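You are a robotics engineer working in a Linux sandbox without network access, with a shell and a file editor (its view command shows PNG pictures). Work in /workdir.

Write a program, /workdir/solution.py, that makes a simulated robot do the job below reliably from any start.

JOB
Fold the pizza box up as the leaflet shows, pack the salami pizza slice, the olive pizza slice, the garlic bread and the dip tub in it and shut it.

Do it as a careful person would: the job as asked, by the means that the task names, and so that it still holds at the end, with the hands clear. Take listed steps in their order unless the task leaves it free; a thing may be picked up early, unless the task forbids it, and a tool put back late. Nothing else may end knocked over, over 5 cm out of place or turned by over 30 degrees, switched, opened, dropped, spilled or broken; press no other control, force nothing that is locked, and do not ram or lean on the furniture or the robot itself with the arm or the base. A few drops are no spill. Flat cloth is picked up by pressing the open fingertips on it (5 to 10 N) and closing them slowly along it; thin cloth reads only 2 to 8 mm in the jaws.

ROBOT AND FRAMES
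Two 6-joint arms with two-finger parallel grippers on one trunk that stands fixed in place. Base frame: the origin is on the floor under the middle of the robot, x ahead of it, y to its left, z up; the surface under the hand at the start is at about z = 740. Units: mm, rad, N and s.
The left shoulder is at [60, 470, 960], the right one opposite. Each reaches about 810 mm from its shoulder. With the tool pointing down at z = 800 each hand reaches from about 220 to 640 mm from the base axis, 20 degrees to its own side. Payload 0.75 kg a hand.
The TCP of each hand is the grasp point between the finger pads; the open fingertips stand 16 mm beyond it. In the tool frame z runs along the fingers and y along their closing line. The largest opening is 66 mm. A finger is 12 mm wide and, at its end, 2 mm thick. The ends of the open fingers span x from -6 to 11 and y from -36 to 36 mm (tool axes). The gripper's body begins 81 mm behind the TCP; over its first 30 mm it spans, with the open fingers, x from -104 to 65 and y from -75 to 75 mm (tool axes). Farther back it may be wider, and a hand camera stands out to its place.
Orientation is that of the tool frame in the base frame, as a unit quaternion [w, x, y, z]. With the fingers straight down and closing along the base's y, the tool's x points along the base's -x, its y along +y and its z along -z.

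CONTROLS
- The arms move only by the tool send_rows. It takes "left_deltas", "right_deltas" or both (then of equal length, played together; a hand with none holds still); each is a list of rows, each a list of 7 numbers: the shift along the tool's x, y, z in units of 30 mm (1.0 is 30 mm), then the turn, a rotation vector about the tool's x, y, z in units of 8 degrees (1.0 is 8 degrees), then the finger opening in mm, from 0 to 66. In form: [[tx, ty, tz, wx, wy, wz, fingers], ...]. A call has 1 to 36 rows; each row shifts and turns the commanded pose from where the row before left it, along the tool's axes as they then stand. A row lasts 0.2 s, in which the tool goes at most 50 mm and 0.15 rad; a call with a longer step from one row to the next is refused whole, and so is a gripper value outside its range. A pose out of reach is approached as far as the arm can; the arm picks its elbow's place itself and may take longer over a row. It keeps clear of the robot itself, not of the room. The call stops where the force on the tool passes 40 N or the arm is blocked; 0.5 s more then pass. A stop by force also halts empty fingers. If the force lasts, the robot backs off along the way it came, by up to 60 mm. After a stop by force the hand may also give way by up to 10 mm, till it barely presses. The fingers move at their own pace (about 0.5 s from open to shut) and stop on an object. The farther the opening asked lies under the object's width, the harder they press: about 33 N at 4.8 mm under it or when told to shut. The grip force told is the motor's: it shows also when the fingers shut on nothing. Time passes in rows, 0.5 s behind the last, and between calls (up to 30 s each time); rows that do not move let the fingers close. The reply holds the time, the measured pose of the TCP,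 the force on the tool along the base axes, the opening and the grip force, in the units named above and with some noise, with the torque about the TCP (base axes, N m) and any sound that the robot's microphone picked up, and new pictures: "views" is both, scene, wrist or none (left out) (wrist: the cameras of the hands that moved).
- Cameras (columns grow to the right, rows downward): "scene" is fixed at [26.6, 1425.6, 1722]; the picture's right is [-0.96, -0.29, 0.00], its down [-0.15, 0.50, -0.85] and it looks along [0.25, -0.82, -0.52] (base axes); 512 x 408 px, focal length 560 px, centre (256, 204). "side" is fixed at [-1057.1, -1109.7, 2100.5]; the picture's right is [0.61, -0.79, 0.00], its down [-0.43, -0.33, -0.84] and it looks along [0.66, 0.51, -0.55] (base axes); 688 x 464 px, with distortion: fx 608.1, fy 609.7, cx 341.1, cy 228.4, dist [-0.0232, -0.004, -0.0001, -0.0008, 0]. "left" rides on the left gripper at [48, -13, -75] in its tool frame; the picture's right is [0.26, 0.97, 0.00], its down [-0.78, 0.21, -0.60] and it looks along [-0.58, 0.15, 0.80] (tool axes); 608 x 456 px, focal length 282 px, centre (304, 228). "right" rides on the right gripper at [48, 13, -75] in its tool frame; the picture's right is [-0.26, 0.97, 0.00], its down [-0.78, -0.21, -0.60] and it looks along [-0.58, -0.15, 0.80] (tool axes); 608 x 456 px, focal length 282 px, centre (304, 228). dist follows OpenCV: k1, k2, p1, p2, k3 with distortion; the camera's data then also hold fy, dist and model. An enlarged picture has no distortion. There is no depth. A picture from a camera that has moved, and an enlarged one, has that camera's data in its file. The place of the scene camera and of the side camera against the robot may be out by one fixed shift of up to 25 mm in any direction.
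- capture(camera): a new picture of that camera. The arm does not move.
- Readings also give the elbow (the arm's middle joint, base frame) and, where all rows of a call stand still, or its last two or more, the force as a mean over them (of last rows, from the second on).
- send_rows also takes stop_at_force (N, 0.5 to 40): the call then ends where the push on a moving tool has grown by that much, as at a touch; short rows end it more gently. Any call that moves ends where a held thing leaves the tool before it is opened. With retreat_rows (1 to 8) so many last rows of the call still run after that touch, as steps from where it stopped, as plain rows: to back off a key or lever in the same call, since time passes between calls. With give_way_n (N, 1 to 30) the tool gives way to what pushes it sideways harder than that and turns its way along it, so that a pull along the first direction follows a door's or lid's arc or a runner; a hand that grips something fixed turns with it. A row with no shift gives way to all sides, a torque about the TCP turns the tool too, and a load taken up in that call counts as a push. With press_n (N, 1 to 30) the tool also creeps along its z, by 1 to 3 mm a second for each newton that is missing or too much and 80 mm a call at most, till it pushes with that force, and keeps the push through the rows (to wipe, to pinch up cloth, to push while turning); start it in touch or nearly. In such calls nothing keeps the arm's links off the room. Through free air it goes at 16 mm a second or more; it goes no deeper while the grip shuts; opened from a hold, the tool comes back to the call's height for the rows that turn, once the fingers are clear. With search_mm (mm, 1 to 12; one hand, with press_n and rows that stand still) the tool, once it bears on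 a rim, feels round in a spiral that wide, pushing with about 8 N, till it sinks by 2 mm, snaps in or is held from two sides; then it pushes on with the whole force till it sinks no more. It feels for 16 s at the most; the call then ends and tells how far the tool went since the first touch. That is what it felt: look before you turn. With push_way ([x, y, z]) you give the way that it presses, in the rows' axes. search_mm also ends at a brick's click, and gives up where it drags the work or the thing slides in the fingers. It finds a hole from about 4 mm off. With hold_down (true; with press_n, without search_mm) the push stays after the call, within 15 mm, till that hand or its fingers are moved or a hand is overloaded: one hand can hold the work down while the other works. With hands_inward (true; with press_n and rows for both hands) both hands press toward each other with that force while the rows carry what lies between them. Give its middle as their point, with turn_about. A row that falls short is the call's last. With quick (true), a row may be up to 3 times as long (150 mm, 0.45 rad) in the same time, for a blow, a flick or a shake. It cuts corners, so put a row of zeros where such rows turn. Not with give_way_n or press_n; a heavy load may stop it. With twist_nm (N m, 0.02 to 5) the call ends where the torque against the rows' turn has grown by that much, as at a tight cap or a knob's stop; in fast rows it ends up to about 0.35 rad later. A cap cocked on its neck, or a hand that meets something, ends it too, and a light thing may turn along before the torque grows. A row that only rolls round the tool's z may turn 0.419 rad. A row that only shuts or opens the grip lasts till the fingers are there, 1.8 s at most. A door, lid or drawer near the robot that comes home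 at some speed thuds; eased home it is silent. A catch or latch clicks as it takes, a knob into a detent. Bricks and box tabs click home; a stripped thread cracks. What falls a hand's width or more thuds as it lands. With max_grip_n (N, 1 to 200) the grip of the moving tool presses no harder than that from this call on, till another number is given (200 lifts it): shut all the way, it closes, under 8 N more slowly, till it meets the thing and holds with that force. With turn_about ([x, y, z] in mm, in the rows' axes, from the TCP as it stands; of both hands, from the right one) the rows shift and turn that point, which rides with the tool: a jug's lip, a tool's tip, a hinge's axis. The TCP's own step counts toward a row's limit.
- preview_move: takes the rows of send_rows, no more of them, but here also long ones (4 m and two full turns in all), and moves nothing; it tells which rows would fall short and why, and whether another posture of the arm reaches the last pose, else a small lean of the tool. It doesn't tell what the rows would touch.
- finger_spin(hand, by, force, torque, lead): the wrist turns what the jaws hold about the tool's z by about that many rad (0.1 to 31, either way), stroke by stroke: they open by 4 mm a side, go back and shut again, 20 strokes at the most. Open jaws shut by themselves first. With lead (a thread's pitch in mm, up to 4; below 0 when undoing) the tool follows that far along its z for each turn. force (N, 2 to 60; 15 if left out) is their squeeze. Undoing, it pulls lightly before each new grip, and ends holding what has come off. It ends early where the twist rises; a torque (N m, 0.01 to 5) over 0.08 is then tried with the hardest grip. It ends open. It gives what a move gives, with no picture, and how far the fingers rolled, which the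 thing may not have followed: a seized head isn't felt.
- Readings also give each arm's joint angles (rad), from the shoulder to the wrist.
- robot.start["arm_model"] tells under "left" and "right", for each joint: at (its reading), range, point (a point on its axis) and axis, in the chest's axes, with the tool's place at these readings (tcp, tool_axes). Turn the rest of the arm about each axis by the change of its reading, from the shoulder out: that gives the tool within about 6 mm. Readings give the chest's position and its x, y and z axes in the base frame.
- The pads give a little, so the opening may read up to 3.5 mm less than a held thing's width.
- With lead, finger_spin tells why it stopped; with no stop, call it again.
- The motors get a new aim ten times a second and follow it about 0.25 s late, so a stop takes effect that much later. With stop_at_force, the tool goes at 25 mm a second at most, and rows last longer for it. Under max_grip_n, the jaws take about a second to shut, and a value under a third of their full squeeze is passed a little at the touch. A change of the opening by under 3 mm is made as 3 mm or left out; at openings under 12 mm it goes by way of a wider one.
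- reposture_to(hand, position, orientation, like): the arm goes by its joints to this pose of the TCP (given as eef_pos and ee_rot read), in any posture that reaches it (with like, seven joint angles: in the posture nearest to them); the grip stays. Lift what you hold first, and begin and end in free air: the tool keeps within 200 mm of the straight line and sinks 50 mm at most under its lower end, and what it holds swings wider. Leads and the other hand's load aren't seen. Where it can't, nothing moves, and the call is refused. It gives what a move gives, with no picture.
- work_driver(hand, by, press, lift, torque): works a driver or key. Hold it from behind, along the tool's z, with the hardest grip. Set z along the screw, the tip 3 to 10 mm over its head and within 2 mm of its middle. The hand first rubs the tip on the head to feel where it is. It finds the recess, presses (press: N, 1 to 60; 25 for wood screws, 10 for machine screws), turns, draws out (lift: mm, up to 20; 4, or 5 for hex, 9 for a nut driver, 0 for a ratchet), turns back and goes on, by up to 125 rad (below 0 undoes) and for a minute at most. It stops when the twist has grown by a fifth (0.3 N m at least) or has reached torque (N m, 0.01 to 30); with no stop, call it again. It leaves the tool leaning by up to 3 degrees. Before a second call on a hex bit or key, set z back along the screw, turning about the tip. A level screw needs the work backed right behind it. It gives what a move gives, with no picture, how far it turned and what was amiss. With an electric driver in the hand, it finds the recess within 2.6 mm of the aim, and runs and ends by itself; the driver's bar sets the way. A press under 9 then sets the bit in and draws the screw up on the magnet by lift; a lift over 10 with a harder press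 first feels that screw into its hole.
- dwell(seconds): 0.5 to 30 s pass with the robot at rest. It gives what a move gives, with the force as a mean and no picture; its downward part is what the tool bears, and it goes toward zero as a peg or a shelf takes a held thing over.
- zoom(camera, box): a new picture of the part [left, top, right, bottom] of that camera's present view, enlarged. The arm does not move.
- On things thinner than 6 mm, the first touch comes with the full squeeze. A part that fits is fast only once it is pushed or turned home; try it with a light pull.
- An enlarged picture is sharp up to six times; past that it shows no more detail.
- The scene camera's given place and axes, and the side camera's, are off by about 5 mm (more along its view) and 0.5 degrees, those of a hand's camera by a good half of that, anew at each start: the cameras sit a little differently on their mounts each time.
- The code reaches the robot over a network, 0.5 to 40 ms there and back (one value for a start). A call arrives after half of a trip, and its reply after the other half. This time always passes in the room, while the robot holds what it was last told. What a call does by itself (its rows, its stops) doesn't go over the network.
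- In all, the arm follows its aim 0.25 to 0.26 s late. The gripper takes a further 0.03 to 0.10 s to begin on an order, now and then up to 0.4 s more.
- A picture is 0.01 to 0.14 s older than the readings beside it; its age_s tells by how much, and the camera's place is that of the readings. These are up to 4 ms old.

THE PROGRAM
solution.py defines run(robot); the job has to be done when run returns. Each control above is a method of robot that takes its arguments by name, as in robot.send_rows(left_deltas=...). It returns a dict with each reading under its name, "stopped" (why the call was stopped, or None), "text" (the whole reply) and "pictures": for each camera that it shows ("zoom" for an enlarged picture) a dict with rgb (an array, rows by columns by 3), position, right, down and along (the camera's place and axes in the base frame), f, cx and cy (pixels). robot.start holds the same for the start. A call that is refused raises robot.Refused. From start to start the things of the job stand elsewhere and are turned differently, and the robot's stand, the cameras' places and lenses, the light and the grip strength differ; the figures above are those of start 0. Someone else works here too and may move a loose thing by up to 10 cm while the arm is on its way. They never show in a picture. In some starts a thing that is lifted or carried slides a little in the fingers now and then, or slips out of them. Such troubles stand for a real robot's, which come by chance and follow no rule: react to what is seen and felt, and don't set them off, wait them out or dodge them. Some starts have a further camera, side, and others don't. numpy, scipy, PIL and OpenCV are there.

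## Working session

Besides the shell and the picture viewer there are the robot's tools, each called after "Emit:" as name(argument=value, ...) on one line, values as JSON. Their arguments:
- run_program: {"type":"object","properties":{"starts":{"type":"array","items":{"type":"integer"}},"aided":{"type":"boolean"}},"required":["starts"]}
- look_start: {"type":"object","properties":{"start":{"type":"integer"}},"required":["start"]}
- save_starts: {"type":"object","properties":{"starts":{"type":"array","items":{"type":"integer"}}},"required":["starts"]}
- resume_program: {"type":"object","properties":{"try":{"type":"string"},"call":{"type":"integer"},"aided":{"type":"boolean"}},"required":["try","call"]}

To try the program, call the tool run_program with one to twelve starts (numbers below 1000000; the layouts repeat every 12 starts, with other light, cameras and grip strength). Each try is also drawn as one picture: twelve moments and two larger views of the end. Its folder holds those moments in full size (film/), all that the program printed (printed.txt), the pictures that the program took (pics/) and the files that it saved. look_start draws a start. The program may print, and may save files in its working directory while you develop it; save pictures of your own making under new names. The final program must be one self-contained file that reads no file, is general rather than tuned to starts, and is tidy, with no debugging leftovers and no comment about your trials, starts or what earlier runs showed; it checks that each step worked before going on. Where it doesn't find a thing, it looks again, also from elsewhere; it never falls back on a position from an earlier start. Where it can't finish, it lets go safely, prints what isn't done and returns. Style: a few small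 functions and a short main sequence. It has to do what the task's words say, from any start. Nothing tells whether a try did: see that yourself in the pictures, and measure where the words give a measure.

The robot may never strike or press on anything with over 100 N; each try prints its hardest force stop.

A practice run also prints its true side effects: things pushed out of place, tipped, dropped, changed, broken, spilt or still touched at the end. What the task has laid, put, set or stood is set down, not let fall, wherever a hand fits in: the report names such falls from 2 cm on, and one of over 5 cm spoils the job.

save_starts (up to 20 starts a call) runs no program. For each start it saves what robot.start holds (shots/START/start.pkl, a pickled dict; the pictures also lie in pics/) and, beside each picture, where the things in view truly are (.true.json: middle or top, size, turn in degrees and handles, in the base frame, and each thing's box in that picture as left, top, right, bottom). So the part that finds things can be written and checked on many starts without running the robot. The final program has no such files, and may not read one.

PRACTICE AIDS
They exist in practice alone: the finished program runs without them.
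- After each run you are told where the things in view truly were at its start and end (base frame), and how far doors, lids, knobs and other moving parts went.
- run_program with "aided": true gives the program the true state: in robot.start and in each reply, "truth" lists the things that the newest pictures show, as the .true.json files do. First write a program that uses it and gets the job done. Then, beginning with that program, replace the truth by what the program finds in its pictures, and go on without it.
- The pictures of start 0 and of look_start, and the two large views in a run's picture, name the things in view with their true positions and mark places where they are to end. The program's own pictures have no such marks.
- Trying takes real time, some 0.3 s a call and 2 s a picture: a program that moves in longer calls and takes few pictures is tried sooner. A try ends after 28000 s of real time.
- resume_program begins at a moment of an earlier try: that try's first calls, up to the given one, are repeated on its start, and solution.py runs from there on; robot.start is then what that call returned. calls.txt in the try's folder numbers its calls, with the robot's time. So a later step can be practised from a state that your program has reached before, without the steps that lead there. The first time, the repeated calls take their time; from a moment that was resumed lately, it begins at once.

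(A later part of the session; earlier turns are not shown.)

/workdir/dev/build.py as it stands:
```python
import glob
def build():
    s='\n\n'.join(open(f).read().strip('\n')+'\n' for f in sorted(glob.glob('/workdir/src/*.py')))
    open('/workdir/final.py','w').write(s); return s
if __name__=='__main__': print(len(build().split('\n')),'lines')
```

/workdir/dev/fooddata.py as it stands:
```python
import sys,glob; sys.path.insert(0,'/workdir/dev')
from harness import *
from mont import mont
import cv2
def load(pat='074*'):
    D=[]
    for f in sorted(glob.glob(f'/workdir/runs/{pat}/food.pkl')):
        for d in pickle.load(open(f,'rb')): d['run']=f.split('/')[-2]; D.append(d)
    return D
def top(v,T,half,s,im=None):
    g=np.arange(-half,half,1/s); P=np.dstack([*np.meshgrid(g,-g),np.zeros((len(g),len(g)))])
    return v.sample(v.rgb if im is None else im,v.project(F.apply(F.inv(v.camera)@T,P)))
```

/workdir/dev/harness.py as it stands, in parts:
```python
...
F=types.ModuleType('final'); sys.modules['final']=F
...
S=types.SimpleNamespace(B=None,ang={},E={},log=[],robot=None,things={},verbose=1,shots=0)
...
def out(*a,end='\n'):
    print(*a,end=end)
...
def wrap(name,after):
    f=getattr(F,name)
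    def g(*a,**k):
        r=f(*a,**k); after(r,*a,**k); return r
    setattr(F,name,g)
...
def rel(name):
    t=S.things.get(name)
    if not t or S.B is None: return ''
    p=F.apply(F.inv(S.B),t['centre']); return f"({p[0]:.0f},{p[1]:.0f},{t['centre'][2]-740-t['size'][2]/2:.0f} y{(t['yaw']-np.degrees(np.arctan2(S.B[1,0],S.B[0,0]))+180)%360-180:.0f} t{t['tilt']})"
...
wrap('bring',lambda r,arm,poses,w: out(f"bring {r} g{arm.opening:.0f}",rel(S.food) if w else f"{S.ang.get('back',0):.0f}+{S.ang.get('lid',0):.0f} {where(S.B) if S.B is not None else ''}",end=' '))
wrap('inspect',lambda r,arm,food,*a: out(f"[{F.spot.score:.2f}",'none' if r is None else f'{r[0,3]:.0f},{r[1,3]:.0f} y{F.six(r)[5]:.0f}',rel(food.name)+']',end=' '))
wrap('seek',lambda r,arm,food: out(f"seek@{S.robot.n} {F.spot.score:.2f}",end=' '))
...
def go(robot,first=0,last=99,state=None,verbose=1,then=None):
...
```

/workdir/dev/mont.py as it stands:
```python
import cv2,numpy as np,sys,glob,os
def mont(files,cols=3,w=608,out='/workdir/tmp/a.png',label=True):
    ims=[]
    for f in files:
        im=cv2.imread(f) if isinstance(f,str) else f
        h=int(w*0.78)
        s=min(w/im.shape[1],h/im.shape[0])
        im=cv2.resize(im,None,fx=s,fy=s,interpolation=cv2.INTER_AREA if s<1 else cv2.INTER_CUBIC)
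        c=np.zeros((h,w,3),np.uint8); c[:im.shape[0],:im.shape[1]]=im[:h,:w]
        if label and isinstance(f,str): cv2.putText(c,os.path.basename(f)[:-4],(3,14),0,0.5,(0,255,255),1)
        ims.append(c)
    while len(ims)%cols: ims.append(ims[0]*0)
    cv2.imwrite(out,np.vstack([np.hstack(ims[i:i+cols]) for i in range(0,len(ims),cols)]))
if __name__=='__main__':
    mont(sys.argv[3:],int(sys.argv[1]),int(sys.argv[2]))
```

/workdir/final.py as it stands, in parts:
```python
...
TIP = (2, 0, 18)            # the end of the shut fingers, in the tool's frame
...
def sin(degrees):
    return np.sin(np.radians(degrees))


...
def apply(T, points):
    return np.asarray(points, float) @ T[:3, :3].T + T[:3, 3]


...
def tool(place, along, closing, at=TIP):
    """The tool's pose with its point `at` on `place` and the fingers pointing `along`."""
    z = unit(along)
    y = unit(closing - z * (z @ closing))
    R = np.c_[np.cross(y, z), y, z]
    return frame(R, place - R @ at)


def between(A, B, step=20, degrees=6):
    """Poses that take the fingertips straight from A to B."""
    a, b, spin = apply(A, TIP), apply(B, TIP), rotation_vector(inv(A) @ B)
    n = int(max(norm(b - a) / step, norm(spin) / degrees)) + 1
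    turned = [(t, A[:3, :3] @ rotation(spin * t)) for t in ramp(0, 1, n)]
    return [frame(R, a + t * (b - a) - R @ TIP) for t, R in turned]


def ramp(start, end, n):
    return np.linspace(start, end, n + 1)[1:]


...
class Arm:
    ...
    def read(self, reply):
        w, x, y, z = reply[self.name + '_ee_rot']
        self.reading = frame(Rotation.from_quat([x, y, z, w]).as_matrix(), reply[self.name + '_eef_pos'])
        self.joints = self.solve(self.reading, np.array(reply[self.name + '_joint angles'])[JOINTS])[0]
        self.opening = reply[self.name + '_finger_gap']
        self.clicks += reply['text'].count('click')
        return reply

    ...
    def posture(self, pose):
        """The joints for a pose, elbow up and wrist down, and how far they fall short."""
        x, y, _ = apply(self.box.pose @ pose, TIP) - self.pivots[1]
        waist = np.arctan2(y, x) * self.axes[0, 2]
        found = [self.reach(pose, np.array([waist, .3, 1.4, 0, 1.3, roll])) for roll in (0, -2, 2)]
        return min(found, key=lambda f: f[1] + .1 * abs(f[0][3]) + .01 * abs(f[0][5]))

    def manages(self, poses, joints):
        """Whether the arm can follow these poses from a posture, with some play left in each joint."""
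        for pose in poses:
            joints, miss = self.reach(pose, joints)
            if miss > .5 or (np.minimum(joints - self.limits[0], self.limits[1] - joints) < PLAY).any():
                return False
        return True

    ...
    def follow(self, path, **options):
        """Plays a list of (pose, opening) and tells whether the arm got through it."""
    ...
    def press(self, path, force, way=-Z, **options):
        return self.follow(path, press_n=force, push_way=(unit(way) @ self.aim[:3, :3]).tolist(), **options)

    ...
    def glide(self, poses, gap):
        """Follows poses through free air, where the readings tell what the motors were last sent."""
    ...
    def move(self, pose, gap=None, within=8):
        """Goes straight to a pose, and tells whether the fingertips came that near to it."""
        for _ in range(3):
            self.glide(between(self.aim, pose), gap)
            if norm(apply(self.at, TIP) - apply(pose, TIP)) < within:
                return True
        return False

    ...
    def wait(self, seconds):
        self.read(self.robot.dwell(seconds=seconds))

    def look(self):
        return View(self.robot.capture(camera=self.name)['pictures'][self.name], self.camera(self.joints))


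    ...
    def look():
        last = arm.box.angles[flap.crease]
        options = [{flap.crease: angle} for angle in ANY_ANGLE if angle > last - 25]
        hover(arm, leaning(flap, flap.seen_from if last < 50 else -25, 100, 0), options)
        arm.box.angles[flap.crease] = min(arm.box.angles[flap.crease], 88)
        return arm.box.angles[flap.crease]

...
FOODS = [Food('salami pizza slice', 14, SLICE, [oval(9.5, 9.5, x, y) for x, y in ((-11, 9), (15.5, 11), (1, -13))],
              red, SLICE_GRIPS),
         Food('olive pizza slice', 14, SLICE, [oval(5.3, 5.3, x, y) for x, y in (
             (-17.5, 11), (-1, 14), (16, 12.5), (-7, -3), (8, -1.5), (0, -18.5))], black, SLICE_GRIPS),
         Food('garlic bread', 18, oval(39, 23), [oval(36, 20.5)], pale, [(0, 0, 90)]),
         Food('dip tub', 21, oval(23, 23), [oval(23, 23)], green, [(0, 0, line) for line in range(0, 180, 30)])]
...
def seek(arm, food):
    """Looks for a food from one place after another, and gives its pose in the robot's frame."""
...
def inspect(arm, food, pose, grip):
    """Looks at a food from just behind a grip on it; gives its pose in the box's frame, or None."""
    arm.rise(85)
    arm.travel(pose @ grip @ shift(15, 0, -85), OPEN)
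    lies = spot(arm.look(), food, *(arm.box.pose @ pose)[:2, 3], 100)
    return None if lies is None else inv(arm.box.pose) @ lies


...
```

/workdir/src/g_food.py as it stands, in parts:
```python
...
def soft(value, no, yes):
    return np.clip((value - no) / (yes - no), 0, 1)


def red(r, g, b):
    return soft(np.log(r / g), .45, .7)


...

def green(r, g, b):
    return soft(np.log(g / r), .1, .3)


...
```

Emit:
run_program(starts=[13], aided=true)

```text
start 13: the program ran to its end; ended at 69 s after 30 calls; force stops 0; side effects: none; picture: runs/076_start13/film.png
truly, at the start (base frame, mm): pizza box middle [384.0, -146.0, 741.0], turned 176.0 degrees; salami pizza slice middle [345.0, 281.0, 762.0], turned -5.0 degrees; pizza box inside top [384.0, -147.0, 743.0], turned 176.0 degrees; olive pizza slice middle [440.0, 286.0, 762.0], turned 170.0 degrees; garlic bread middle [530.0, 265.0, 761.0], turned -92.0 degrees; dip tub middle [607.0, 254.0, 763.0], turned -98.0 degrees; pizza box right front ear middle [272.0, -11.0, 741.0], turned to -0.0 degrees (shut 90.0, open 0.0); pizza box right side middle [264.0, -138.0, 741.0], turned to 0.0 degrees (shut 90.0, open 0.0); pizza box front wall middle [392.0, -20.0, 741.0], turned to -0.0 degrees (shut 90.0, open 0.0); pizza box wall top middle [394.0, 7.0, 741.0], turned to 0.0 degrees (shut 90.0, open 0.0); pizza box inner wall middle [396.0, 34.0, 741.0], turned to 0.0 degrees (shut 90.0, open 0.0); pizza board middle [467.0, 273.0, 746.0], turned -98.0 degrees; pizza box right back ear middle [256.0, -263.0, 741.0], turned to 0.0 degrees (shut 90.0, open 0.0); pizza box back wall middle [376.0, -271.0, 741.0], turned to -0.0 degrees (shut 90.0, open 0.0); pizza box left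 front ear middle [513.0, -26.0, 741.0], turned to -0.0 degrees (shut 90.0, open 0.0); pizza box left side middle [504.0, -154.0, 741.0], turned to 0.0 degrees (shut 90.0, open 0.0)
truly, at the end (base frame, mm): pizza box middle [384.0, -146.0, 741.0], turned 176.0 degrees; salami pizza slice middle [345.0, 281.0, 762.0], turned -5.0 degrees; pizza box inside top [384.0, -147.0, 743.0], turned 176.0 degrees; olive pizza slice middle [440.0, 286.0, 762.0], turned 170.0 degrees; garlic bread middle [530.0, 265.0, 761.0], turned -92.0 degrees; dip tub middle [607.0, 254.0, 763.0], turned -98.0 degrees; pizza board middle [467.0, 273.0, 746.0], turned -98.0 degrees; pizza box lid middle [368.0, -391.0, 741.0], turned to 0.0 degrees (shut 90.0, open 0.0); pizza box lid flap middle [361.0, -507.0, 741.0], turned to 0.0 degrees (shut 90.0, open 0.0); pizza box inner wall middle [396.0, 34.0, 741.0], turned to 0.0 degrees (shut 90.0, open 0.0); pizza box left lid wing middle [479.0, -402.0, 741.0], turned to 0.0 degrees (shut 90.0, open 0.0); pizza box right lid wing middle [257.0, -388.0, 741.0], turned to 0.0 degrees (shut 90.0, open 0.0); pizza box wall top middle [394.0, 7.0, 741.0], turned to 0.0 degrees (shut 90.0, open 0.0); pizza box back wall middle [376.0, -271.0, 741.0], turned to -0.0 degrees (shut 90.0, open 0.0); pizza box right front ear middle [272.0, -11.0, 741.0], turned to -0.0 degrees (shut 90.0, open 0.0); pizza box left back ear middle [496.0, -278.0, 741.0], turned to 0.0 degrees (shut 90.0, open 0.0)
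truly, parts that move: pizza box right front ear turns from 90 (shut) to 0 (open) degrees: -0 at the start, -0 to -0 on the way, -0 at the end; pizza box right side turns from 90 (shut) to 0 (open) degrees: 0 at the start, 0 to 0 on the way, 0 at the end; pizza box front wall turns from 90 (shut) to 0 (open) degrees: -0 at the start, -0 to -0 on the way, -0 at the end; pizza box wall top turns from 90 (shut) to 0 (open) degrees: 0 at the start, 0 to 0 on the way, 0 at the end; pizza box inner wall turns from 90 (shut) to 0 (open) degrees: 0 at the start, 0 to 0 on the way, 0 at the end; pizza box right back ear turns from 90 (shut) to 0 (open) degrees: 0 at the start, 0 to 0 on the way, 0 at the end; pizza box back wall turns from 90 (shut) to 0 (open) degrees: -0 at the start, -0 to -0 on the way, -0 at the end; pizza box left front ear turns from 90 (shut) to 0 (open) degrees: -0 at the start, -0 to -0 on the way, -0 at the end

== s0 @26 (384,-146,176) 
seek@28 0.55 [0.36 none (69,-423,12 y179 t0)] Traceback (most recent call last):
  File "/workdir/dev/harness.py", line 110, in go
    if then: then(left,right)
             ~~~~^^^^^^^^^^^^
  File "solution.py", line 12, in then
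    start=F.inspect(a,food,start,grip); pose=start@grip
                                             ~~~~~^~~~~
ValueError: matmul: Input operand 0 does not have enough dimensions (has 0, gufunc core with signature (n?,k),(k,m?)->(n?,m?) requires 1)

58s
```

```bash
cd /workdir; ls runs/076_start13/pics; python3 dev/mont.py 2 700 $(ls runs/076_start13/pics/*left.png | tail -2)
```

```text
000_left.json
000_left.png
000_right.json
000_right.png
000_scene.json
000_scene.png
000_side.json
000_side.png
002_right.json
002_right.png
004_right.json
004_right.png
007_right.json
007_right.png
010_right.json
010_right.png
012_right.json
012_right.png
015_right.json
015_right.png
018_right.json
018_right.png
022_left.json
022_left.png
024_left.json
024_left.png
027_left.json
027_left.png
029_left.json
029_left.png
032_left.json
032_left.png
036_left.json
036_left.png
039_left.json
039_left.png
```

View /workdir/tmp/a.png

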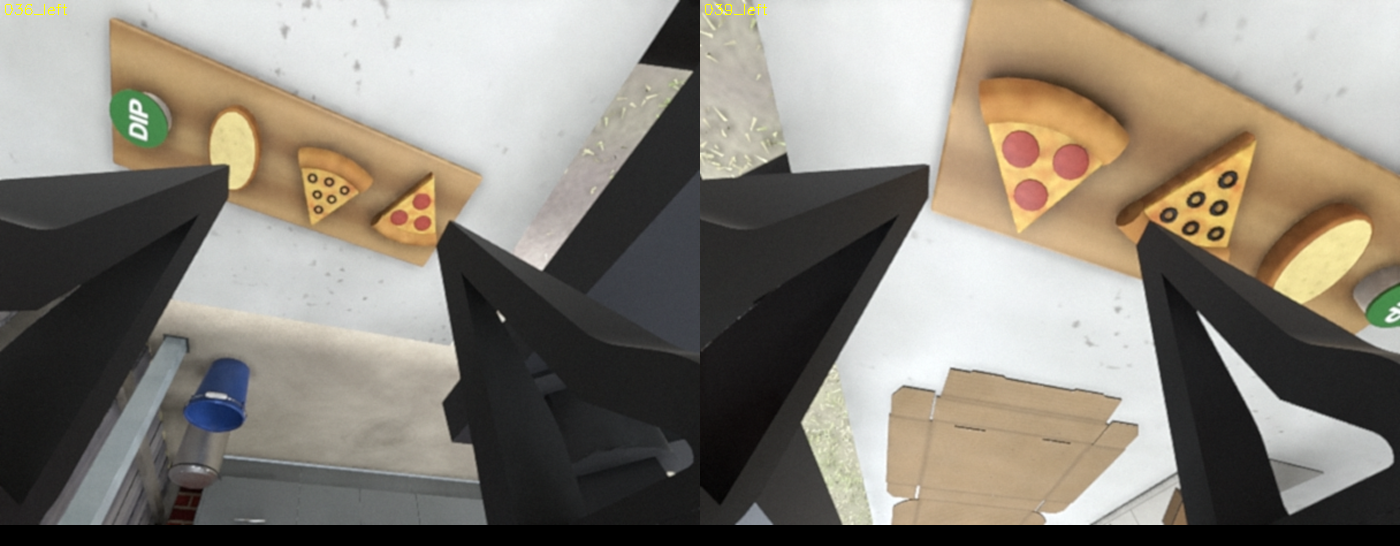

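```bash
cd /workdir; cat dev/foodtest.py; python3 - <<'E'
import cv2,numpy as np
for f,pts in (('runs/076_start13/pics/039_left.png',dict(sal=(278,129),cheese=(300,150),crust=(300,95),board=(330,40),table=(150,80),bread=(535,225),olive=(440,178))),('runs/075_start0/pics/1146_left.png',dict(sal=(287,140),cheese=(308,160),crust=(310,100),board=(330,40),table=(150,80),bread=(555,218)))):
    im=cv2.imread(f)[...,::-1].astype(float)+6
    w=im[pts['table'][1]-2:pts['table'][1]+3,pts['table'][0]-2:pts['table'][0]+3].mean((0,1))
    for k,(x,y) in pts.items():
        c=im[y-1:y+2,x-1:x+2].mean((0,1)); n=c/w
        print(k,c.round(),'rg %.2f rb %.2f gb %.2f'%(np.log(n[0]/n[1]),np.log(n[0]/n[2]),np.log(n[1]/n[2])))
E
```

```text
import sys; sys.path.insert(0,'/workdir/dev')
from fooddata import *
D=load(); t0=time.time(); last=None
for d in D:
    if d['run']!=last: last=d['run']; print('\n',last)
    v=F.View(d['pic'],d['E']@d['camera']); row=[]
    for f in F.FOODS:
        t=d['things'][f.name]; c=t['centre']
        if isinstance(d['tag'],str) and d['tag']!=f.name: continue
        T=F.spot(v,f,480,280,250) if not isinstance(d['tag'],str) else F.spot(v,f,*c[:2],110)
        if T is None: row.append(f'{f.name[:3]} --{F.spot.score:.2f}'); continue
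        e=F.six(F.inv(F.shift(*c[:2],752)@F.turn(F.Z,t['yaw']))@T); a=e[5] if 'slice' in f.name else (e[5]+90)%180-90 if 'bread' in f.name else 0
        row.append(f"{f.name[:3]} {F.spot.score:.2f} {e[0]:.0f},{e[1]:.0f},{a:.0f}"+('!!!' if np.hypot(*e[:2])>15 or abs(a)>8 else ''))
    print(' | '.join(row),end='\n' if not isinstance(d['tag'],str) else ' / ')
print(time.time()-t0)
sal [204. 115. 108.] rg 0.58 rb 0.64 gb 0.06
cheese [245. 188. 121.] rg 0.27 rb 0.71 gb 0.43
crust [229. 177. 111.] rg 0.27 rb 0.73 gb 0.46
board [196. 166. 123.] rg 0.18 rb 0.47 gb 0.29
table [239. 241. 240.] rg 0.00 rb 0.00 gb -0.00
bread [252. 237. 167.] rg 0.07 rb 0.41 gb 0.34
olive [235. 186. 107.] rg 0.25 rb 0.79 gb 0.55
sal [170.  83.  67.] rg 0.68 rb 0.79 gb 0.11
cheese [209. 150.  80.] rg 0.29 rb 0.83 gb 0.53
crust [202. 147.  78.] rg 0.29 rb 0.82 gb 0.53
board [195. 157. 107.] rg 0.18 rb 0.46 gb 0.28
table [198. 192. 173.] rg -0.00 rb -0.00 gb 0.00
bread [250. 228. 150.] rg 0.06 rb 0.37 gb 0.32
```

```bash
cd /workdir; cat dev/fooddata.py; python3 - <<'E'
import re
s=open('src/g_food.py').read()
old=s[s.index('def red('):s.index('def green(')]
new='''def hue(r, g, b):
    """Near 0 for yellow and near 1 for red, whatever the camera's saturation."""
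    return np.log(r / g) / np.maximum(np.log(r / b), .3)


def red(r, g, b):
    return soft(hue(r, g, b), .5, .72)


def black(r, g, b):
    return soft(r / cv2.dilate(r, np.ones((13, 13))), .75, .5) * soft(cv2.blur(np.log(r / b), (13, 13)), .33, .48)


def pale(r, g, b):
    return soft(hue(r, g, b), .36, .26) * soft(np.log(r / b), .16, .26)


'''
open('src/g_food.py','w').write(s.replace(old,new))
E
python3 dev/foodtest.py; ls shots
```

```text
import sys,glob; sys.path.insert(0,'/workdir/dev')
from harness import *
from mont import mont
import cv2
def load(pat='074*'):
    D=[]
    for f in sorted(glob.glob(f'/workdir/runs/{pat}/food.pkl')):
        for d in pickle.load(open(f,'rb')): d['run']=f.split('/')[-2]; D.append(d)
    return D
def top(v,T,half,s,im=None):
    g=np.arange(-half,half,1/s); P=np.dstack([*np.meshgrid(g,-g),np.zeros((len(g),len(g)))])
    return v.sample(v.rgb if im is None else im,v.project(F.apply(F.inv(v.camera)@T,P)))

 074_start13
sal 0.76 2,3,1 | oli --0.33 | gar 0.74 -1,3,0 | dip 0.65 -1,2,0
sal 0.69 2,1,1 | oli --0.26 | gar 0.88 1,4,0 | dip --0.00
sal 0.70 -0,4,1 | oli --0.42 | gar 0.93 -1,2,-1 | dip 0.71 -1,2,0
sal --0.01 | oli 0.51 -3,-1,-0 | gar 0.94 -0,3,0 | dip 0.69 -1,3,0
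dip 0.77 -0,3,0 / gar 0.95 -0,3,0 / oli 0.77 -4,-1,-1 / sal 0.86 3,3,1 / 
 074_start16
sal --0.41 | oli --0.39 | gar 0.89 1,0,0 | dip 0.70 2,-0,0
sal 0.68 1,-1,2 | oli 0.54 -3,1,0 | gar 0.90 0,2,0 | dip 0.65 2,1,0
sal --0.42 | oli 0.65 -0,4,0 | gar 0.92 3,0,0 | dip 0.72 2,-0,0
sal 0.60 -1,-0,2 | oli 0.61 0,2,0 | gar 0.93 0,0,1 | dip 0.71 1,-1,0
dip 0.77 1,-1,0 / gar 0.94 0,0,0 / oli 0.81 0,1,0 / sal 0.87 -2,1,1 / 
 074_start18
sal --0.49 | oli --0.38 | gar 0.90 1,-2,0 | dip 0.70 2,-2,0
sal --0.00 | oli --0.35 | gar 0.92 2,-3,0 | dip 0.65 3,-2,0
sal 0.77 -4,0,1 | oli 0.65 1,3,-1 | gar 0.92 1,-2,0 | dip 0.68 1,-3,0
sal 0.63 -5,1,1 | oli 0.62 3,2,-1 | gar 0.94 1,-3,0 | dip --0.00
dip 0.79 2,-3,0 / gar 0.93 0,-2,-1 / oli 0.80 3,2,-1 / sal 0.87 -7,1,-0 / 
 074_start19
sal 0.77 1,3,1 | oli 0.64 -2,-2,-1 | gar 0.87 -2,2,-1 | dip 0.65 -2,-1,0
sal 0.77 0,3,-0 | oli 0.63 -2,-2,-1 | gar 0.70 4,2,13!!! | dip --0.00
sal 0.82 0,4,-0 | oli 0.71 -2,-2,-1 | gar 0.70 -3,2,-4 | dip --0.00
sal --0.27 | oli 0.69 -3,-1,-1 | gar 0.85 -3,4,-1 | dip 0.69 -2,1,0
dip 0.74 -1,3,0 / gar 0.94 -1,3,0 / oli 0.80 -3,-1,-1 / sal 0.88 1,3,-0 / 
 074_start21
sal 0.61 -2,0,-1 | oli 0.62 0,2,-1 | gar 0.93 1,0,0 | dip --0.04
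sal 0.77 -3,-0,2 | oli --0.46 | gar --0.22 | dip --0.00
sal 0.66 -3,-1,-1 | oli 0.57 2,3,-0 | gar 0.92 1,-1,1 | dip 0.71 0,-1,0
sal 0.78 -4,0,-1 | oli --0.30 | gar --0.21 | dip --0.00
dip 0.77 1,-1,0 / gar 0.94 1,-3,1 / oli 0.78 4,1,-0 / sal 0.85 -5,0,2 / 
 074_start22
sal --0.48 | oli --0.48 | gar 0.92 1,2,-1 | dip 0.72 0,1,0
sal 0.67 -2,2,-1 | oli 0.62 1,1,-1 | gar 0.93 1,-0,-1 | dip 0.50 1,-1,0
sal --0.48 | oli 0.59 -2,3,-1 | gar 0.90 2,2,0 | dip 0.71 0,1,0
sal 0.66 -3,1,-1 | oli 0.74 1,2,-2 | gar --0.42 | dip --0.00
dip 0.78 1,-0,0 / gar 0.94 0,-3,0 / oli 0.80 4,1,-1 / sal 0.86 -6,2,0 / 42.829846143722534
0
1
10
11
2
3
4
5
6
7
8
9
```

Emit:
run_program(starts=[13], aided=true)

```text
start 13: the program ran to its end; ended at 99 s after 60 calls; force stops 0; side effects: none; picture: runs/077_start13/film.png
truly, at the start (base frame, mm): pizza box middle [384.0, -146.0, 741.0], turned 176.0 degrees; salami pizza slice middle [345.0, 281.0, 762.0], turned -5.0 degrees; pizza box inside top [384.0, -147.0, 743.0], turned 176.0 degrees; olive pizza slice middle [440.0, 286.0, 762.0], turned 170.0 degrees; garlic bread middle [530.0, 265.0, 761.0], turned -92.0 degrees; dip tub middle [607.0, 254.0, 763.0], turned -98.0 degrees; pizza box right front ear middle [272.0, -11.0, 741.0], turned to -0.0 degrees (shut 90.0, open 0.0); pizza box right side middle [264.0, -138.0, 741.0], turned to 0.0 degrees (shut 90.0, open 0.0); pizza box front wall middle [392.0, -20.0, 741.0], turned to -0.0 degrees (shut 90.0, open 0.0); pizza box wall top middle [394.0, 7.0, 741.0], turned to 0.0 degrees (shut 90.0, open 0.0); pizza box inner wall middle [396.0, 34.0, 741.0], turned to 0.0 degrees (shut 90.0, open 0.0); pizza board middle [467.0, 273.0, 746.0], turned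 -98.0 degrees; pizza box right back ear middle [256.0, -263.0, 741.0], turned to 0.0 degrees (shut 90.0, open 0.0); pizza box back wall middle [376.0, -271.0, 741.0], turned to -0.0 degrees (shut 90.0, open 0.0); pizza box left front ear middle [513.0, -26.0, 741.0], turned to -0.0 degrees (shut 90.0, open 0.0); pizza box left side middle [504.0, -154.0, 741.0], turned to 0.0 degrees (shut 90.0, open 0.0)
truly, at the end (base frame, mm): pizza box middle [384.0, -146.0, 741.0], turned 176.0 degrees; salami pizza slice middle [347.0, 356.0, 762.0], turned -12.0 degrees; pizza box inside top [384.0, -147.0, 743.0], turned 176.0 degrees; olive pizza slice middle [439.0, 286.0, 762.0], turned 170.0 degrees; garlic bread middle [529.0, 265.0, 761.0], turned -92.0 degrees; dip tub middle [606.0, 254.0, 763.0], turned -98.0 degrees; pizza board middle [466.0, 274.0, 746.0], turned -98.0 degrees; pizza box lid middle [368.0, -391.0, 741.0], turned to 0.0 degrees (shut 90.0, open 0.0); pizza box lid flap middle [361.0, -507.0, 741.0], turned to 0.0 degrees (shut 90.0, open 0.0); pizza box inner wall middle [396.0, 34.0, 741.0], turned to 0.0 degrees (shut 90.0, open 0.0); pizza box left lid wing middle [479.0, -402.0, 741.0], turned to 0.0 degrees (shut 90.0, open 0.0); pizza box right lid wing middle [257.0, -388.0, 741.0], turned to 0.0 degrees (shut 90.0, open 0.0); pizza box wall top middle [394.0, 7.0, 741.0], turned to 0.0 degrees (shut 90.0, open 0.0); pizza box back wall middle [376.0, -271.0, 741.0], turned to -0.0 degrees (shut 90.0, open 0.0); pizza box right front ear middle [272.0, -11.0, 741.0], turned to -0.0 degrees (shut 90.0, open 0.0); pizza box front wall middle [392.0, -20.0, 741.0], turned to -0.0 degrees (shut 90.0, open 0.0)
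truly, parts that move: pizza box right front ear turns from 90 (shut) to 0 (open) degrees: -0 at the start, -0 to -0 on the way, -0 at the end; pizza box right side turns from 90 (shut) to 0 (open) degrees: 0 at the start, 0 to 0 on the way, 0 at the end; pizza box front wall turns from 90 (shut) to 0 (open) degrees: -0 at the start, -0 to -0 on the way, -0 at the end; pizza box wall top turns from 90 (shut) to 0 (open) degrees: 0 at the start, 0 to 0 on the way, 0 at the end; pizza box inner wall turns from 90 (shut) to 0 (open) degrees: 0 at the start, 0 to 0 on the way, 0 at the end; pizza box right back ear turns from 90 (shut) to 0 (open) degrees: 0 at the start, 0 to 0 on the way, 0 at the end; pizza box back wall turns from 90 (shut) to 0 (open) degrees: -0 at the start, -0 to -0 on the way, -0 at the end; pizza box left front ear turns from 90 (shut) to 0 (open) degrees: -0 at the start, -0 to -0 on the way, -0 at the end

== s0 @26 (384,-146,176) 
seek@28 0.68 [0.88 66,-425 y179 (68,-423,12 y179 t0)] 
 sal (0, 2, 0) 4 [18.1 18.2 18.  11.1] z 10.5 52.4/0.7 39.8/3.7 31.9/3.5 25.9/5.8 (69,-448,12 y-179 t0) UP 19.4/1.4 (74,-456,26 y179 t25)  >>53 ['stopped in row 1 (left hand): the held thing left the tool; the comman'] DOWN (72,-498,12 y172 t19) [0.23 none (72,-498,12 y172 t19)] Traceback (most recent call last):
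  File "/workdir/dev/harness.py", line 110, in go
    if then: then(left,right)
             ~~~~^^^^^^^^^^^^
  File "solution.py", line 11, in then
    grip=next(q for q in F.grips(fd) if a.manages([sh(z=80)@start@q,start@q],a.posture(sh(z=80)@start@q)[0]))
  File "solution.py", line 11, in <genexpr>
    grip=next(q for q in F.grips(fd) if a.manages([sh(z=80)@start@q,start@q],a.posture(sh(z=80)@start@q)[0]))
                                                   ~~~~~~~~^~~~~~
ValueError: matmul: Input operand 1 does not have enough dimensions (has 0, gufunc core with signature (n?,k),(k,m?)->(n?,m?) requires 1)

91s
```

```bash
cd /workdir; cat > solution.py <<'E'
import sys; sys.path.insert(0,'/workdir/dev')
from harness import *
from numpy.linalg import inv
def gf(a): return f"{a.opening:.1f}/{S.robot.last['left_grip_force']:.1f}"
def then(left,right):
    a=left; sh,tu,Z,X,Y,TIP=F.shift,F.turn,F.Z,F.X,F.Y,F.TIP
    # x,y,z of tip centre, line, pitch, roll, opening, force
    for k,cfgs in ((1,[((0,31,14,90,0,0),40,4),((0,31,14,90,0,0),40,6)]),(2,[((0,0,4,90,0,0),66,4)]),(3,[((0,0,4,0,0,0),66,4)]),(0,[((0,31,14,90,0,0),40,4),((0,4,3,0,20,0),66,4),((0,4,3,0,-20,0),66,4)])):
        food=F.FOODS[k]; start=None
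        for g,gap,force in cfgs:
            if start is None: start=inv(a.box.pose)@F.seek(a,food)
            x,y,z,line,pitch,roll=g
            gs=[sh(x,y,z)@tu(Z,line)@tu(X,pitch)@tu(Y,roll)@tu(Z,flip)@F.tool((0,0,0),-Z,X) for flip in (0,180)]
            grip=next((q for q in gs if a.manages([sh(z=80)@start@q,start@q],a.posture(sh(z=80)@start@q)[0])),None)
            if grip is None: out('no reach',g); continue
            start=F.inspect(a,food,start,grip)
            if start is None: continue
            pose=start@grip
            out('\n',food.name[:3],g,force,end=' ')
            a.move(sh(z=35)@pose,gap); a.move(sh(z=4)@pose,within=1.5)
            zs=[F.apply(a.at,TIP)[2]]
            for p in (5,5):
                a.press([(a.aim,gap)]*3,p); zs.append(F.apply(a.at,TIP)[2])
            out(np.array(zs),end=' ')
            up=zs[-1]-F.apply(pose,TIP)[2]+1.5
            a.move(sh(z=up+10)@pose); a.move(sh(z=up)@pose,within=1.5); out('z',F.apply(a.at,TIP)[2].round(1),end=' ')
            a.grip(0,force); out(gf(a),end=' ')
            for _ in range(3): a.wait(.7); out(gf(a),end=' ')
            a.look(); out(rel(food.name),end=' ')
            a.follow([(sh(z=up+z)@pose,0) for z in F.ramp(0,40,8)]); a.wait(3); a.look(); out('UP',gf(a),rel(food.name),end=' ')
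            a.wait(10); a.look(); out(gf(a),rel(food.name),end=' ')
            a.move(sh(z=up)@pose,within=1.5); a.grip(gap); a.wait(1); a.look(); out('DOWN',rel(food.name),end=' ')
            start=F.inspect(a,food,start,grip)
def run(robot): go(robot,0,0,None,verbose=1,then=then)
E
```

```text
(no output)
```

Emit:
run_program(starts=[13], aided=true)

```text
start 13: the program ran to its end; ended at 400 s after 250 calls; force stops 0; side effects: olive pizza broken; picture: runs/078_start13/film.png
truly, at the start (base frame, mm): pizza box middle [384.0, -146.0, 741.0], turned 176.0 degrees; salami pizza slice middle [345.0, 281.0, 762.0], turned -5.0 degrees; pizza box inside top [384.0, -147.0, 743.0], turned 176.0 degrees; olive pizza slice middle [440.0, 286.0, 762.0], turned 170.0 degrees; garlic bread middle [530.0, 265.0, 761.0], turned -92.0 degrees; dip tub middle [607.0, 254.0, 763.0], turned -98.0 degrees; pizza box right front ear middle [272.0, -11.0, 741.0], turned to -0.0 degrees (shut 90.0, open 0.0); pizza box right side middle [264.0, -138.0, 741.0], turned to 0.0 degrees (shut 90.0, open 0.0); pizza box front wall middle [392.0, -20.0, 741.0], turned to -0.0 degrees (shut 90.0, open 0.0); pizza box wall top middle [394.0, 7.0, 741.0], turned to 0.0 degrees (shut 90.0, open 0.0); pizza box inner wall middle [396.0, 34.0, 741.0], turned to 0.0 degrees (shut 90.0, open 0.0); pizza board middle [467.0, 273.0, 746.0], turned -98.0 degrees; pizza box right back ear middle [256.0, -263.0, 741.0], turned to 0.0 degrees (shut 90.0, open 0.0); pizza box back wall middle [376.0, -271.0, 741.0], turned to -0.0 degrees (shut 90.0, open 0.0); pizza box left front ear middle [513.0, -26.0, 741.0], turned to -0.0 degrees (shut 90.0, open 0.0);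 pizza box left side middle [504.0, -154.0, 741.0], turned to 0.0 degrees (shut 90.0, open 0.0)
truly, at the end (base frame, mm): pizza box middle [384.0, -146.0, 741.0], turned 176.0 degrees; salami pizza slice middle [343.0, 305.0, 761.0], turned -3.0 degrees; pizza box inside top [384.0, -147.0, 743.0], turned 176.0 degrees; olive pizza slice middle [434.0, 306.0, 759.0], turned 166.0 degrees; garlic bread middle [528.0, 269.0, 761.0], turned -91.0 degrees; dip tub middle [583.0, 285.0, 763.0], turned -95.0 degrees; pizza board middle [465.0, 276.0, 746.0], turned -97.0 degrees; pizza box lid middle [368.0, -391.0, 741.0], turned to 0.0 degrees (shut 90.0, open 0.0); pizza box lid flap middle [361.0, -507.0, 741.0], turned to 0.0 degrees (shut 90.0, open 0.0); pizza box left lid wing middle [479.0, -402.0, 741.0], turned to 0.0 degrees (shut 90.0, open 0.0); pizza box right lid wing middle [257.0, -388.0, 741.0], turned to 0.0 degrees (shut 90.0, open 0.0); pizza box back wall middle [376.0, -271.0, 741.0], turned to -0.0 degrees (shut 90.0, open 0.0); pizza box inner wall middle [396.0, 34.0, 741.0], turned to 0.0 degrees (shut 90.0, open 0.0); pizza box left back ear middle [496.0, -278.0, 741.0], turned to 0.0 degrees (shut 90.0, open 0.0); pizza box right back ear middle [256.0, -263.0, 741.0], turned to 0.0 degrees (shut 90.0, open 0.0); pizza box wall top middle [394.0, 7.0, 741.0], turned to 0.0 degrees (shut 90.0, open 0.0)
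truly, parts that move: pizza box right front ear turns from 90 (shut) to 0 (open) degrees: -0 at the start, -0 to -0 on the way, -0 at the end; pizza box right side turns from 90 (shut) to 0 (open) degrees: 0 at the start, 0 to 0 on the way, 0 at the end; pizza box front wall turns from 90 (shut) to 0 (open) degrees: -0 at the start, -0 to -0 on the way, -0 at the end; pizza box wall top turns from 90 (shut) to 0 (open) degrees: 0 at the start, 0 to 0 on the way, 0 at the end; pizza box inner wall turns from 90 (shut) to 0 (open) degrees: 0 at the start, 0 to 0 on the way, 0 at the end; pizza box right back ear turns from 90 (shut) to 0 (open) degrees: 0 at the start, 0 to 0 on the way, 0 at the end; pizza box back wall turns from 90 (shut) to 0 (open) degrees: -0 at the start, -0 to -0 on the way, -0 at the end; pizza box left front ear turns from 90 (shut) to 0 (open) degrees: -0 at the start, -0 to -0 on the way, -0 at the end

== s0 @26 (384,-146,176) 
seek@32 0.64 [0.76 -28,-436 y-7 (-26,-435,12 y-6 t0)] 
 oli (0, 31, 14, 90, 0, 0) 4 [29.3 24.1 23.3] z 24.1 27.9/0.1 15.2/3.2 12.2/3.1 12.2/3.4 (-24,-431,11 y-7 t0) UP 0.0/0.0 (-22,-435,12 y-8 t0) 0.0/0.0 (-22,-435,12 y-8 t0) DOWN (-27,-450,9 y-9 t0) [0.71 -26,-453 y-9 (-24,-451,11 y-9 t0)] [0.71 -26,-453 y-9 (-24,-451,11 y-9 t0)] 
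 oli (0, 31, 14, 90, 0, 0) 6 [28.9 29.6 23.6] z 23.5 28.1/0.0 15.6/3.1 12.7/4.7 12.7/4.2 (-20,-447,9 y-10 t0) UP 0.0/25.8 (-17,-451,11 y-11 t0) 0.0/25.7 (-17,-451,11 y-11 t0) DOWN (-21,-452,9 y-11 t0) [0.66 -24,-453 y-12 (-21,-452,9 y-11 t0)] seek@98 0.89 [0.94 -120,-421 y92 (-117,-420,12 y92 t0)] 
 gar (0, 0, 4, 90, 0, 0) 4 [27.5 27.7 27.8] z 35.2 54.0/0.1 36.0/0.1 17.9/0.1 0.0/0.1 (-116,-420,12 y92 t0) UP 0.0/0.0 (-116,-420,12 y92 t0) 0.0/0.0 (-116,-420,12 y92 t0) DOWN (-117,-421,12 y92 t0) [0.94 -120,-421 y92 (-117,-421,12 y92 t0)] seek@131 0.52 [0.76 -176,-442 y119 (-173,-442,12 y88 t0)] 
 dip (0, 0, 4, 0, 0, 0) 4 [19.  13.8 10.6] z 14.3 53.6/0.1 41.9/4.2 41.7/3.8 41.7/3.4 (-171,-444,12 y89 t0) UP 41.7/3.9 (-165,-443,27 y89 t2) 41.7/3.4 (-166,-442,31 y89 t2) DOWN (-169,-444,12 y89 t0) [0.71 -170,-445 y-73 (-168,-444,12 y89 t0)] seek@168 0.69 [0.85 68,-427 y180 (71,-425,12 y180 t0)] 
 sal (0, 31, 14, 90, 0, 0) 4 [29.9 24.1 23.4] z 25.7 24.8/0.5 15.1/2.7 15.1/3.0 15.1/3.1 (70,-427,10 y179 t0) UP 0.0/16.1 (71,-428,12 y179 t0) 0.0/16.3 (71,-428,12 y179 t0) DOWN (70,-444,9 y179 t0) [0.83 68,-448 y179 (71,-445,11 y179 t0)] [0.84 69,-448 y179 (71,-445,11 y179 t0)] 
 sal (0, 4, 3, 0, 20, 0) 4 [19.4 12.3 12. ] z 13.6 55.1/2.5 51.0/1.4 50.6/2.3 50.6/2.5 (70,-444,12 y179 t0) UP 50.6/2.9 (70,-444,50 y179 t0) 50.6/2.4 (68,-442,53 y179 t1) DOWN (71,-444,11 y179 t0) [0.84 69,-447 y179 (71,-444,11 y179 t0)] [0.89 69,-445 y179 (71,-444,11 y179 t0)] 
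 sal (0, 4, 3, 0, -20, 0) 4 [18.3 13.2 13.1] z 15.0 57.5/4.0 53.3/4.7 52.0/3.3 52.1/4.0 (72,-444,11 y179 t0) UP 51.9/2.3 (72,-444,52 y179 t0) 51.9/3.1 (70,-444,54 y179 t1) DOWN (72,-447,11 y-179 t0) [0.88 69,-448 y-179 (72,-447,11 y-179 t0)] 364s
```

```bash
cd /workdir; python3 - <<'E'
import json,glob
for f in sorted(glob.glob('runs/078_start13/pics/*left.json'))[14:40]:
    d=json.load(open(f)); print(f[-13:-10],[round(x) for x in d['position']],end=' | ')
E
ls runs/078_start13/pics | grep left.png | tr '\n' ' '; python3 dev/mont.py 4 400 $(ls runs/078_start13/pics/*left.png | sed -n '7p;19,33p')
```

```text
077 [494, 261, 945] | 079 [492, 272, 945] | 098 [477, 277, 856] | 102 [476, 277, 882] | 105 [477, 277, 885] | 111 [479, 276, 858] | 114 [493, 274, 944] | 118 [454, 148, 1076] | 120 [540, 204, 937] | 137 [579, 253, 867] | 141 [581, 253, 908] | 144 [582, 252, 913] | 150 [578, 253, 864] | 154 [515, 328, 932] | 156 [454, 147, 1079] | 159 [540, 328, 934] | 177 [621, 320, 843] | 180 [617, 319, 857] | 183 [618, 318, 861] | 189 [621, 314, 842] | 193 [634, 322, 940] | 197 [454, 148, 1075] | 199 [280, 303, 949] | 213 [299, 302, 858] | 216 [298, 301, 898] | 219 [299, 300, 900] | 000_left.png 022_left.png 024_left.png 027_left.png 029_left.png 032_left.png 036_left.png 038_left.png 041_left.png 044_left.png 060_left.png 064_left.png 067_left.png 073_left.png 077_left.png 079_left.png 098_left.png 102_left.png 105_left.png 111_left.png 114_left.png 118_left.png 120_left.png 137_left.png 141_left.png 144_left.png 150_left.png 154_left.png 156_left.png 159_left.png 177_left.png 180_left.png 183_left.png 189_left.png 193_left.png 197_left.png 199_left.png 213_left.png 216_left.png 219_left.png 223_left.png 226_left.png 228_left.png 243_left.png 246_left.png 249_left.png 253_left.png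 256_left.png 258_left.png 270_left.png 273_left.png 275_left.png 282_left.png 285_left.png 
```

View /workdir/tmp/a.png

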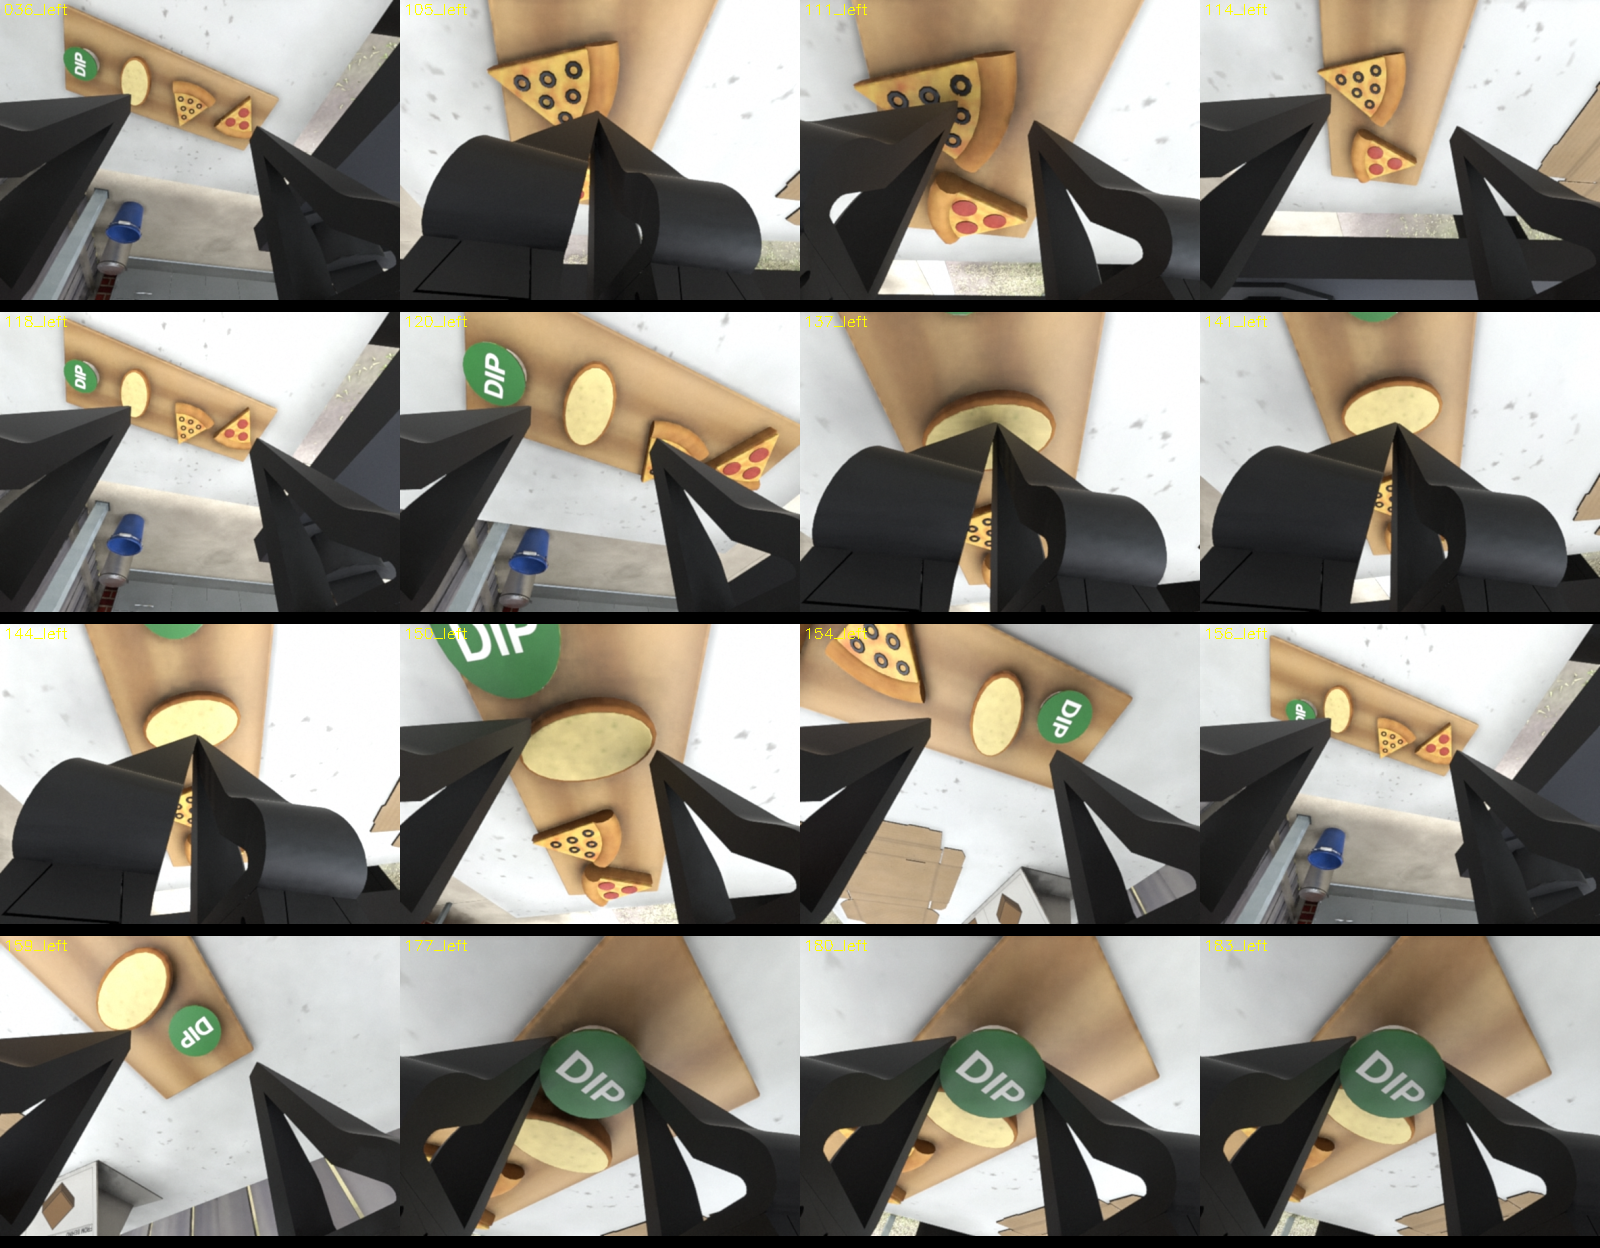

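```bash
cd /workdir; cat > solution.py <<'E'
import sys; sys.path.insert(0,'/workdir/dev')
from harness import *
from numpy.linalg import inv
def gf(a): return f"{a.opening:.0f}/{S.robot.last['left_grip_force']:.0f}"
def then(left,right):
    a=left; sh,tu,Z,X,Y,TIP=F.shift,F.turn,F.Z,F.X,F.Y,F.TIP
    S.quiet=True
    for k in (0,1):
        food=F.FOODS[k]; start=None; n=0
        for pitch,roll,flip in CF:
            if start is None: start=inv(a.box.pose)@F.seek(a,food)
            # pitch>0: the fingers point toward the crust
            edge=5+max(0,11*np.tan(np.radians((14 if flip==0 else 20)-pitch)))
            grip=sh(0,11-edge,1.5+33*abs(F.sin(roll))+5*abs(F.sin(pitch)))@tu(X,pitch)@tu(Y,roll)@tu(Z,flip)@F.tool((0,0,0),-Z,X)
            if not a.manages([sh(z=60)@start@grip,start@grip],a.posture(sh(z=60)@start@grip)[0]): continue
            n+=1
            if n>7: break
            start=F.inspect(a,food,start,grip)
            if start is None: continue
            pose=start@grip
            out('\n',food.name[:3],pitch,roll,flip,end=' ')
            a.move(sh(z=35)@pose,66); a.move(sh(z=4)@pose,within=2)
            zs=[]
            for p in (6,6):
                a.press([(a.aim,66)]*3,p); zs.append(F.apply(a.at,TIP)[2]-F.apply(pose,TIP)[2]+1.5)
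            out(np.array(zs),end=' ')
            up=zs[-1]+.5
            a.move(sh(z=up+45)@pose); a.move(sh(z=up)@pose,within=1.5); out('z',(F.apply(a.at,TIP)[2]-F.apply(pose,TIP)[2]-up).round(1),end=' ')
            a.grip(0,4); out(gf(a),end=' ')
            for _ in range(3):
                a.wait(.5); out(gf(a),end=' ')
                if a.opening<43: break
            if a.opening>=43:
                a.follow([(sh(z=up+z)@pose,0) for z in F.ramp(0,45,5)]); a.look(); out('UP',gf(a),rel(food.name),end=' ')
                c=sh(z=up+45)@pose
                a.glide(F.between(c,sh(60,60)@c,15)+F.between(sh(60,60)@c,c,15),0); a.wait(5); a.look(); out(gf(a),rel(food.name),end=' ')
                if a.opening>35: a.move(sh(z=up+1)@pose,within=2)
            a.grip(66)
            start=F.inspect(a,food,start,grip)
def run(robot):
    global CF
    x=[t for t in robot.start['truth'] if t['name']=='salami pizza slice'][0]['centre'][0]
    CF=[(p,r,f) for p,r in ({345:((20,0),(10,0),(0,0),(-10,0),(-20,0)),485:((28,0),(-28,0),(20,7),(20,-7),(0,0)),364:((15,0),(-15,0),(0,7),(0,0))}[round(x)]) for f in (180,0)]
    go(robot,0,0,None,verbose=1,then=then)
E
python3 - <<'E'
s=open('/workdir/dev/harness.py').read()
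s=s.replace("wrap('inspect',lambda r,arm,food,*a: out(","wrap('inspect',lambda r,arm,food,*a: (getattr(S,'quiet',0) and r is not None) or out(")
open('/workdir/dev/harness.py','w').write(s)
E
```

```text
(no output)
```

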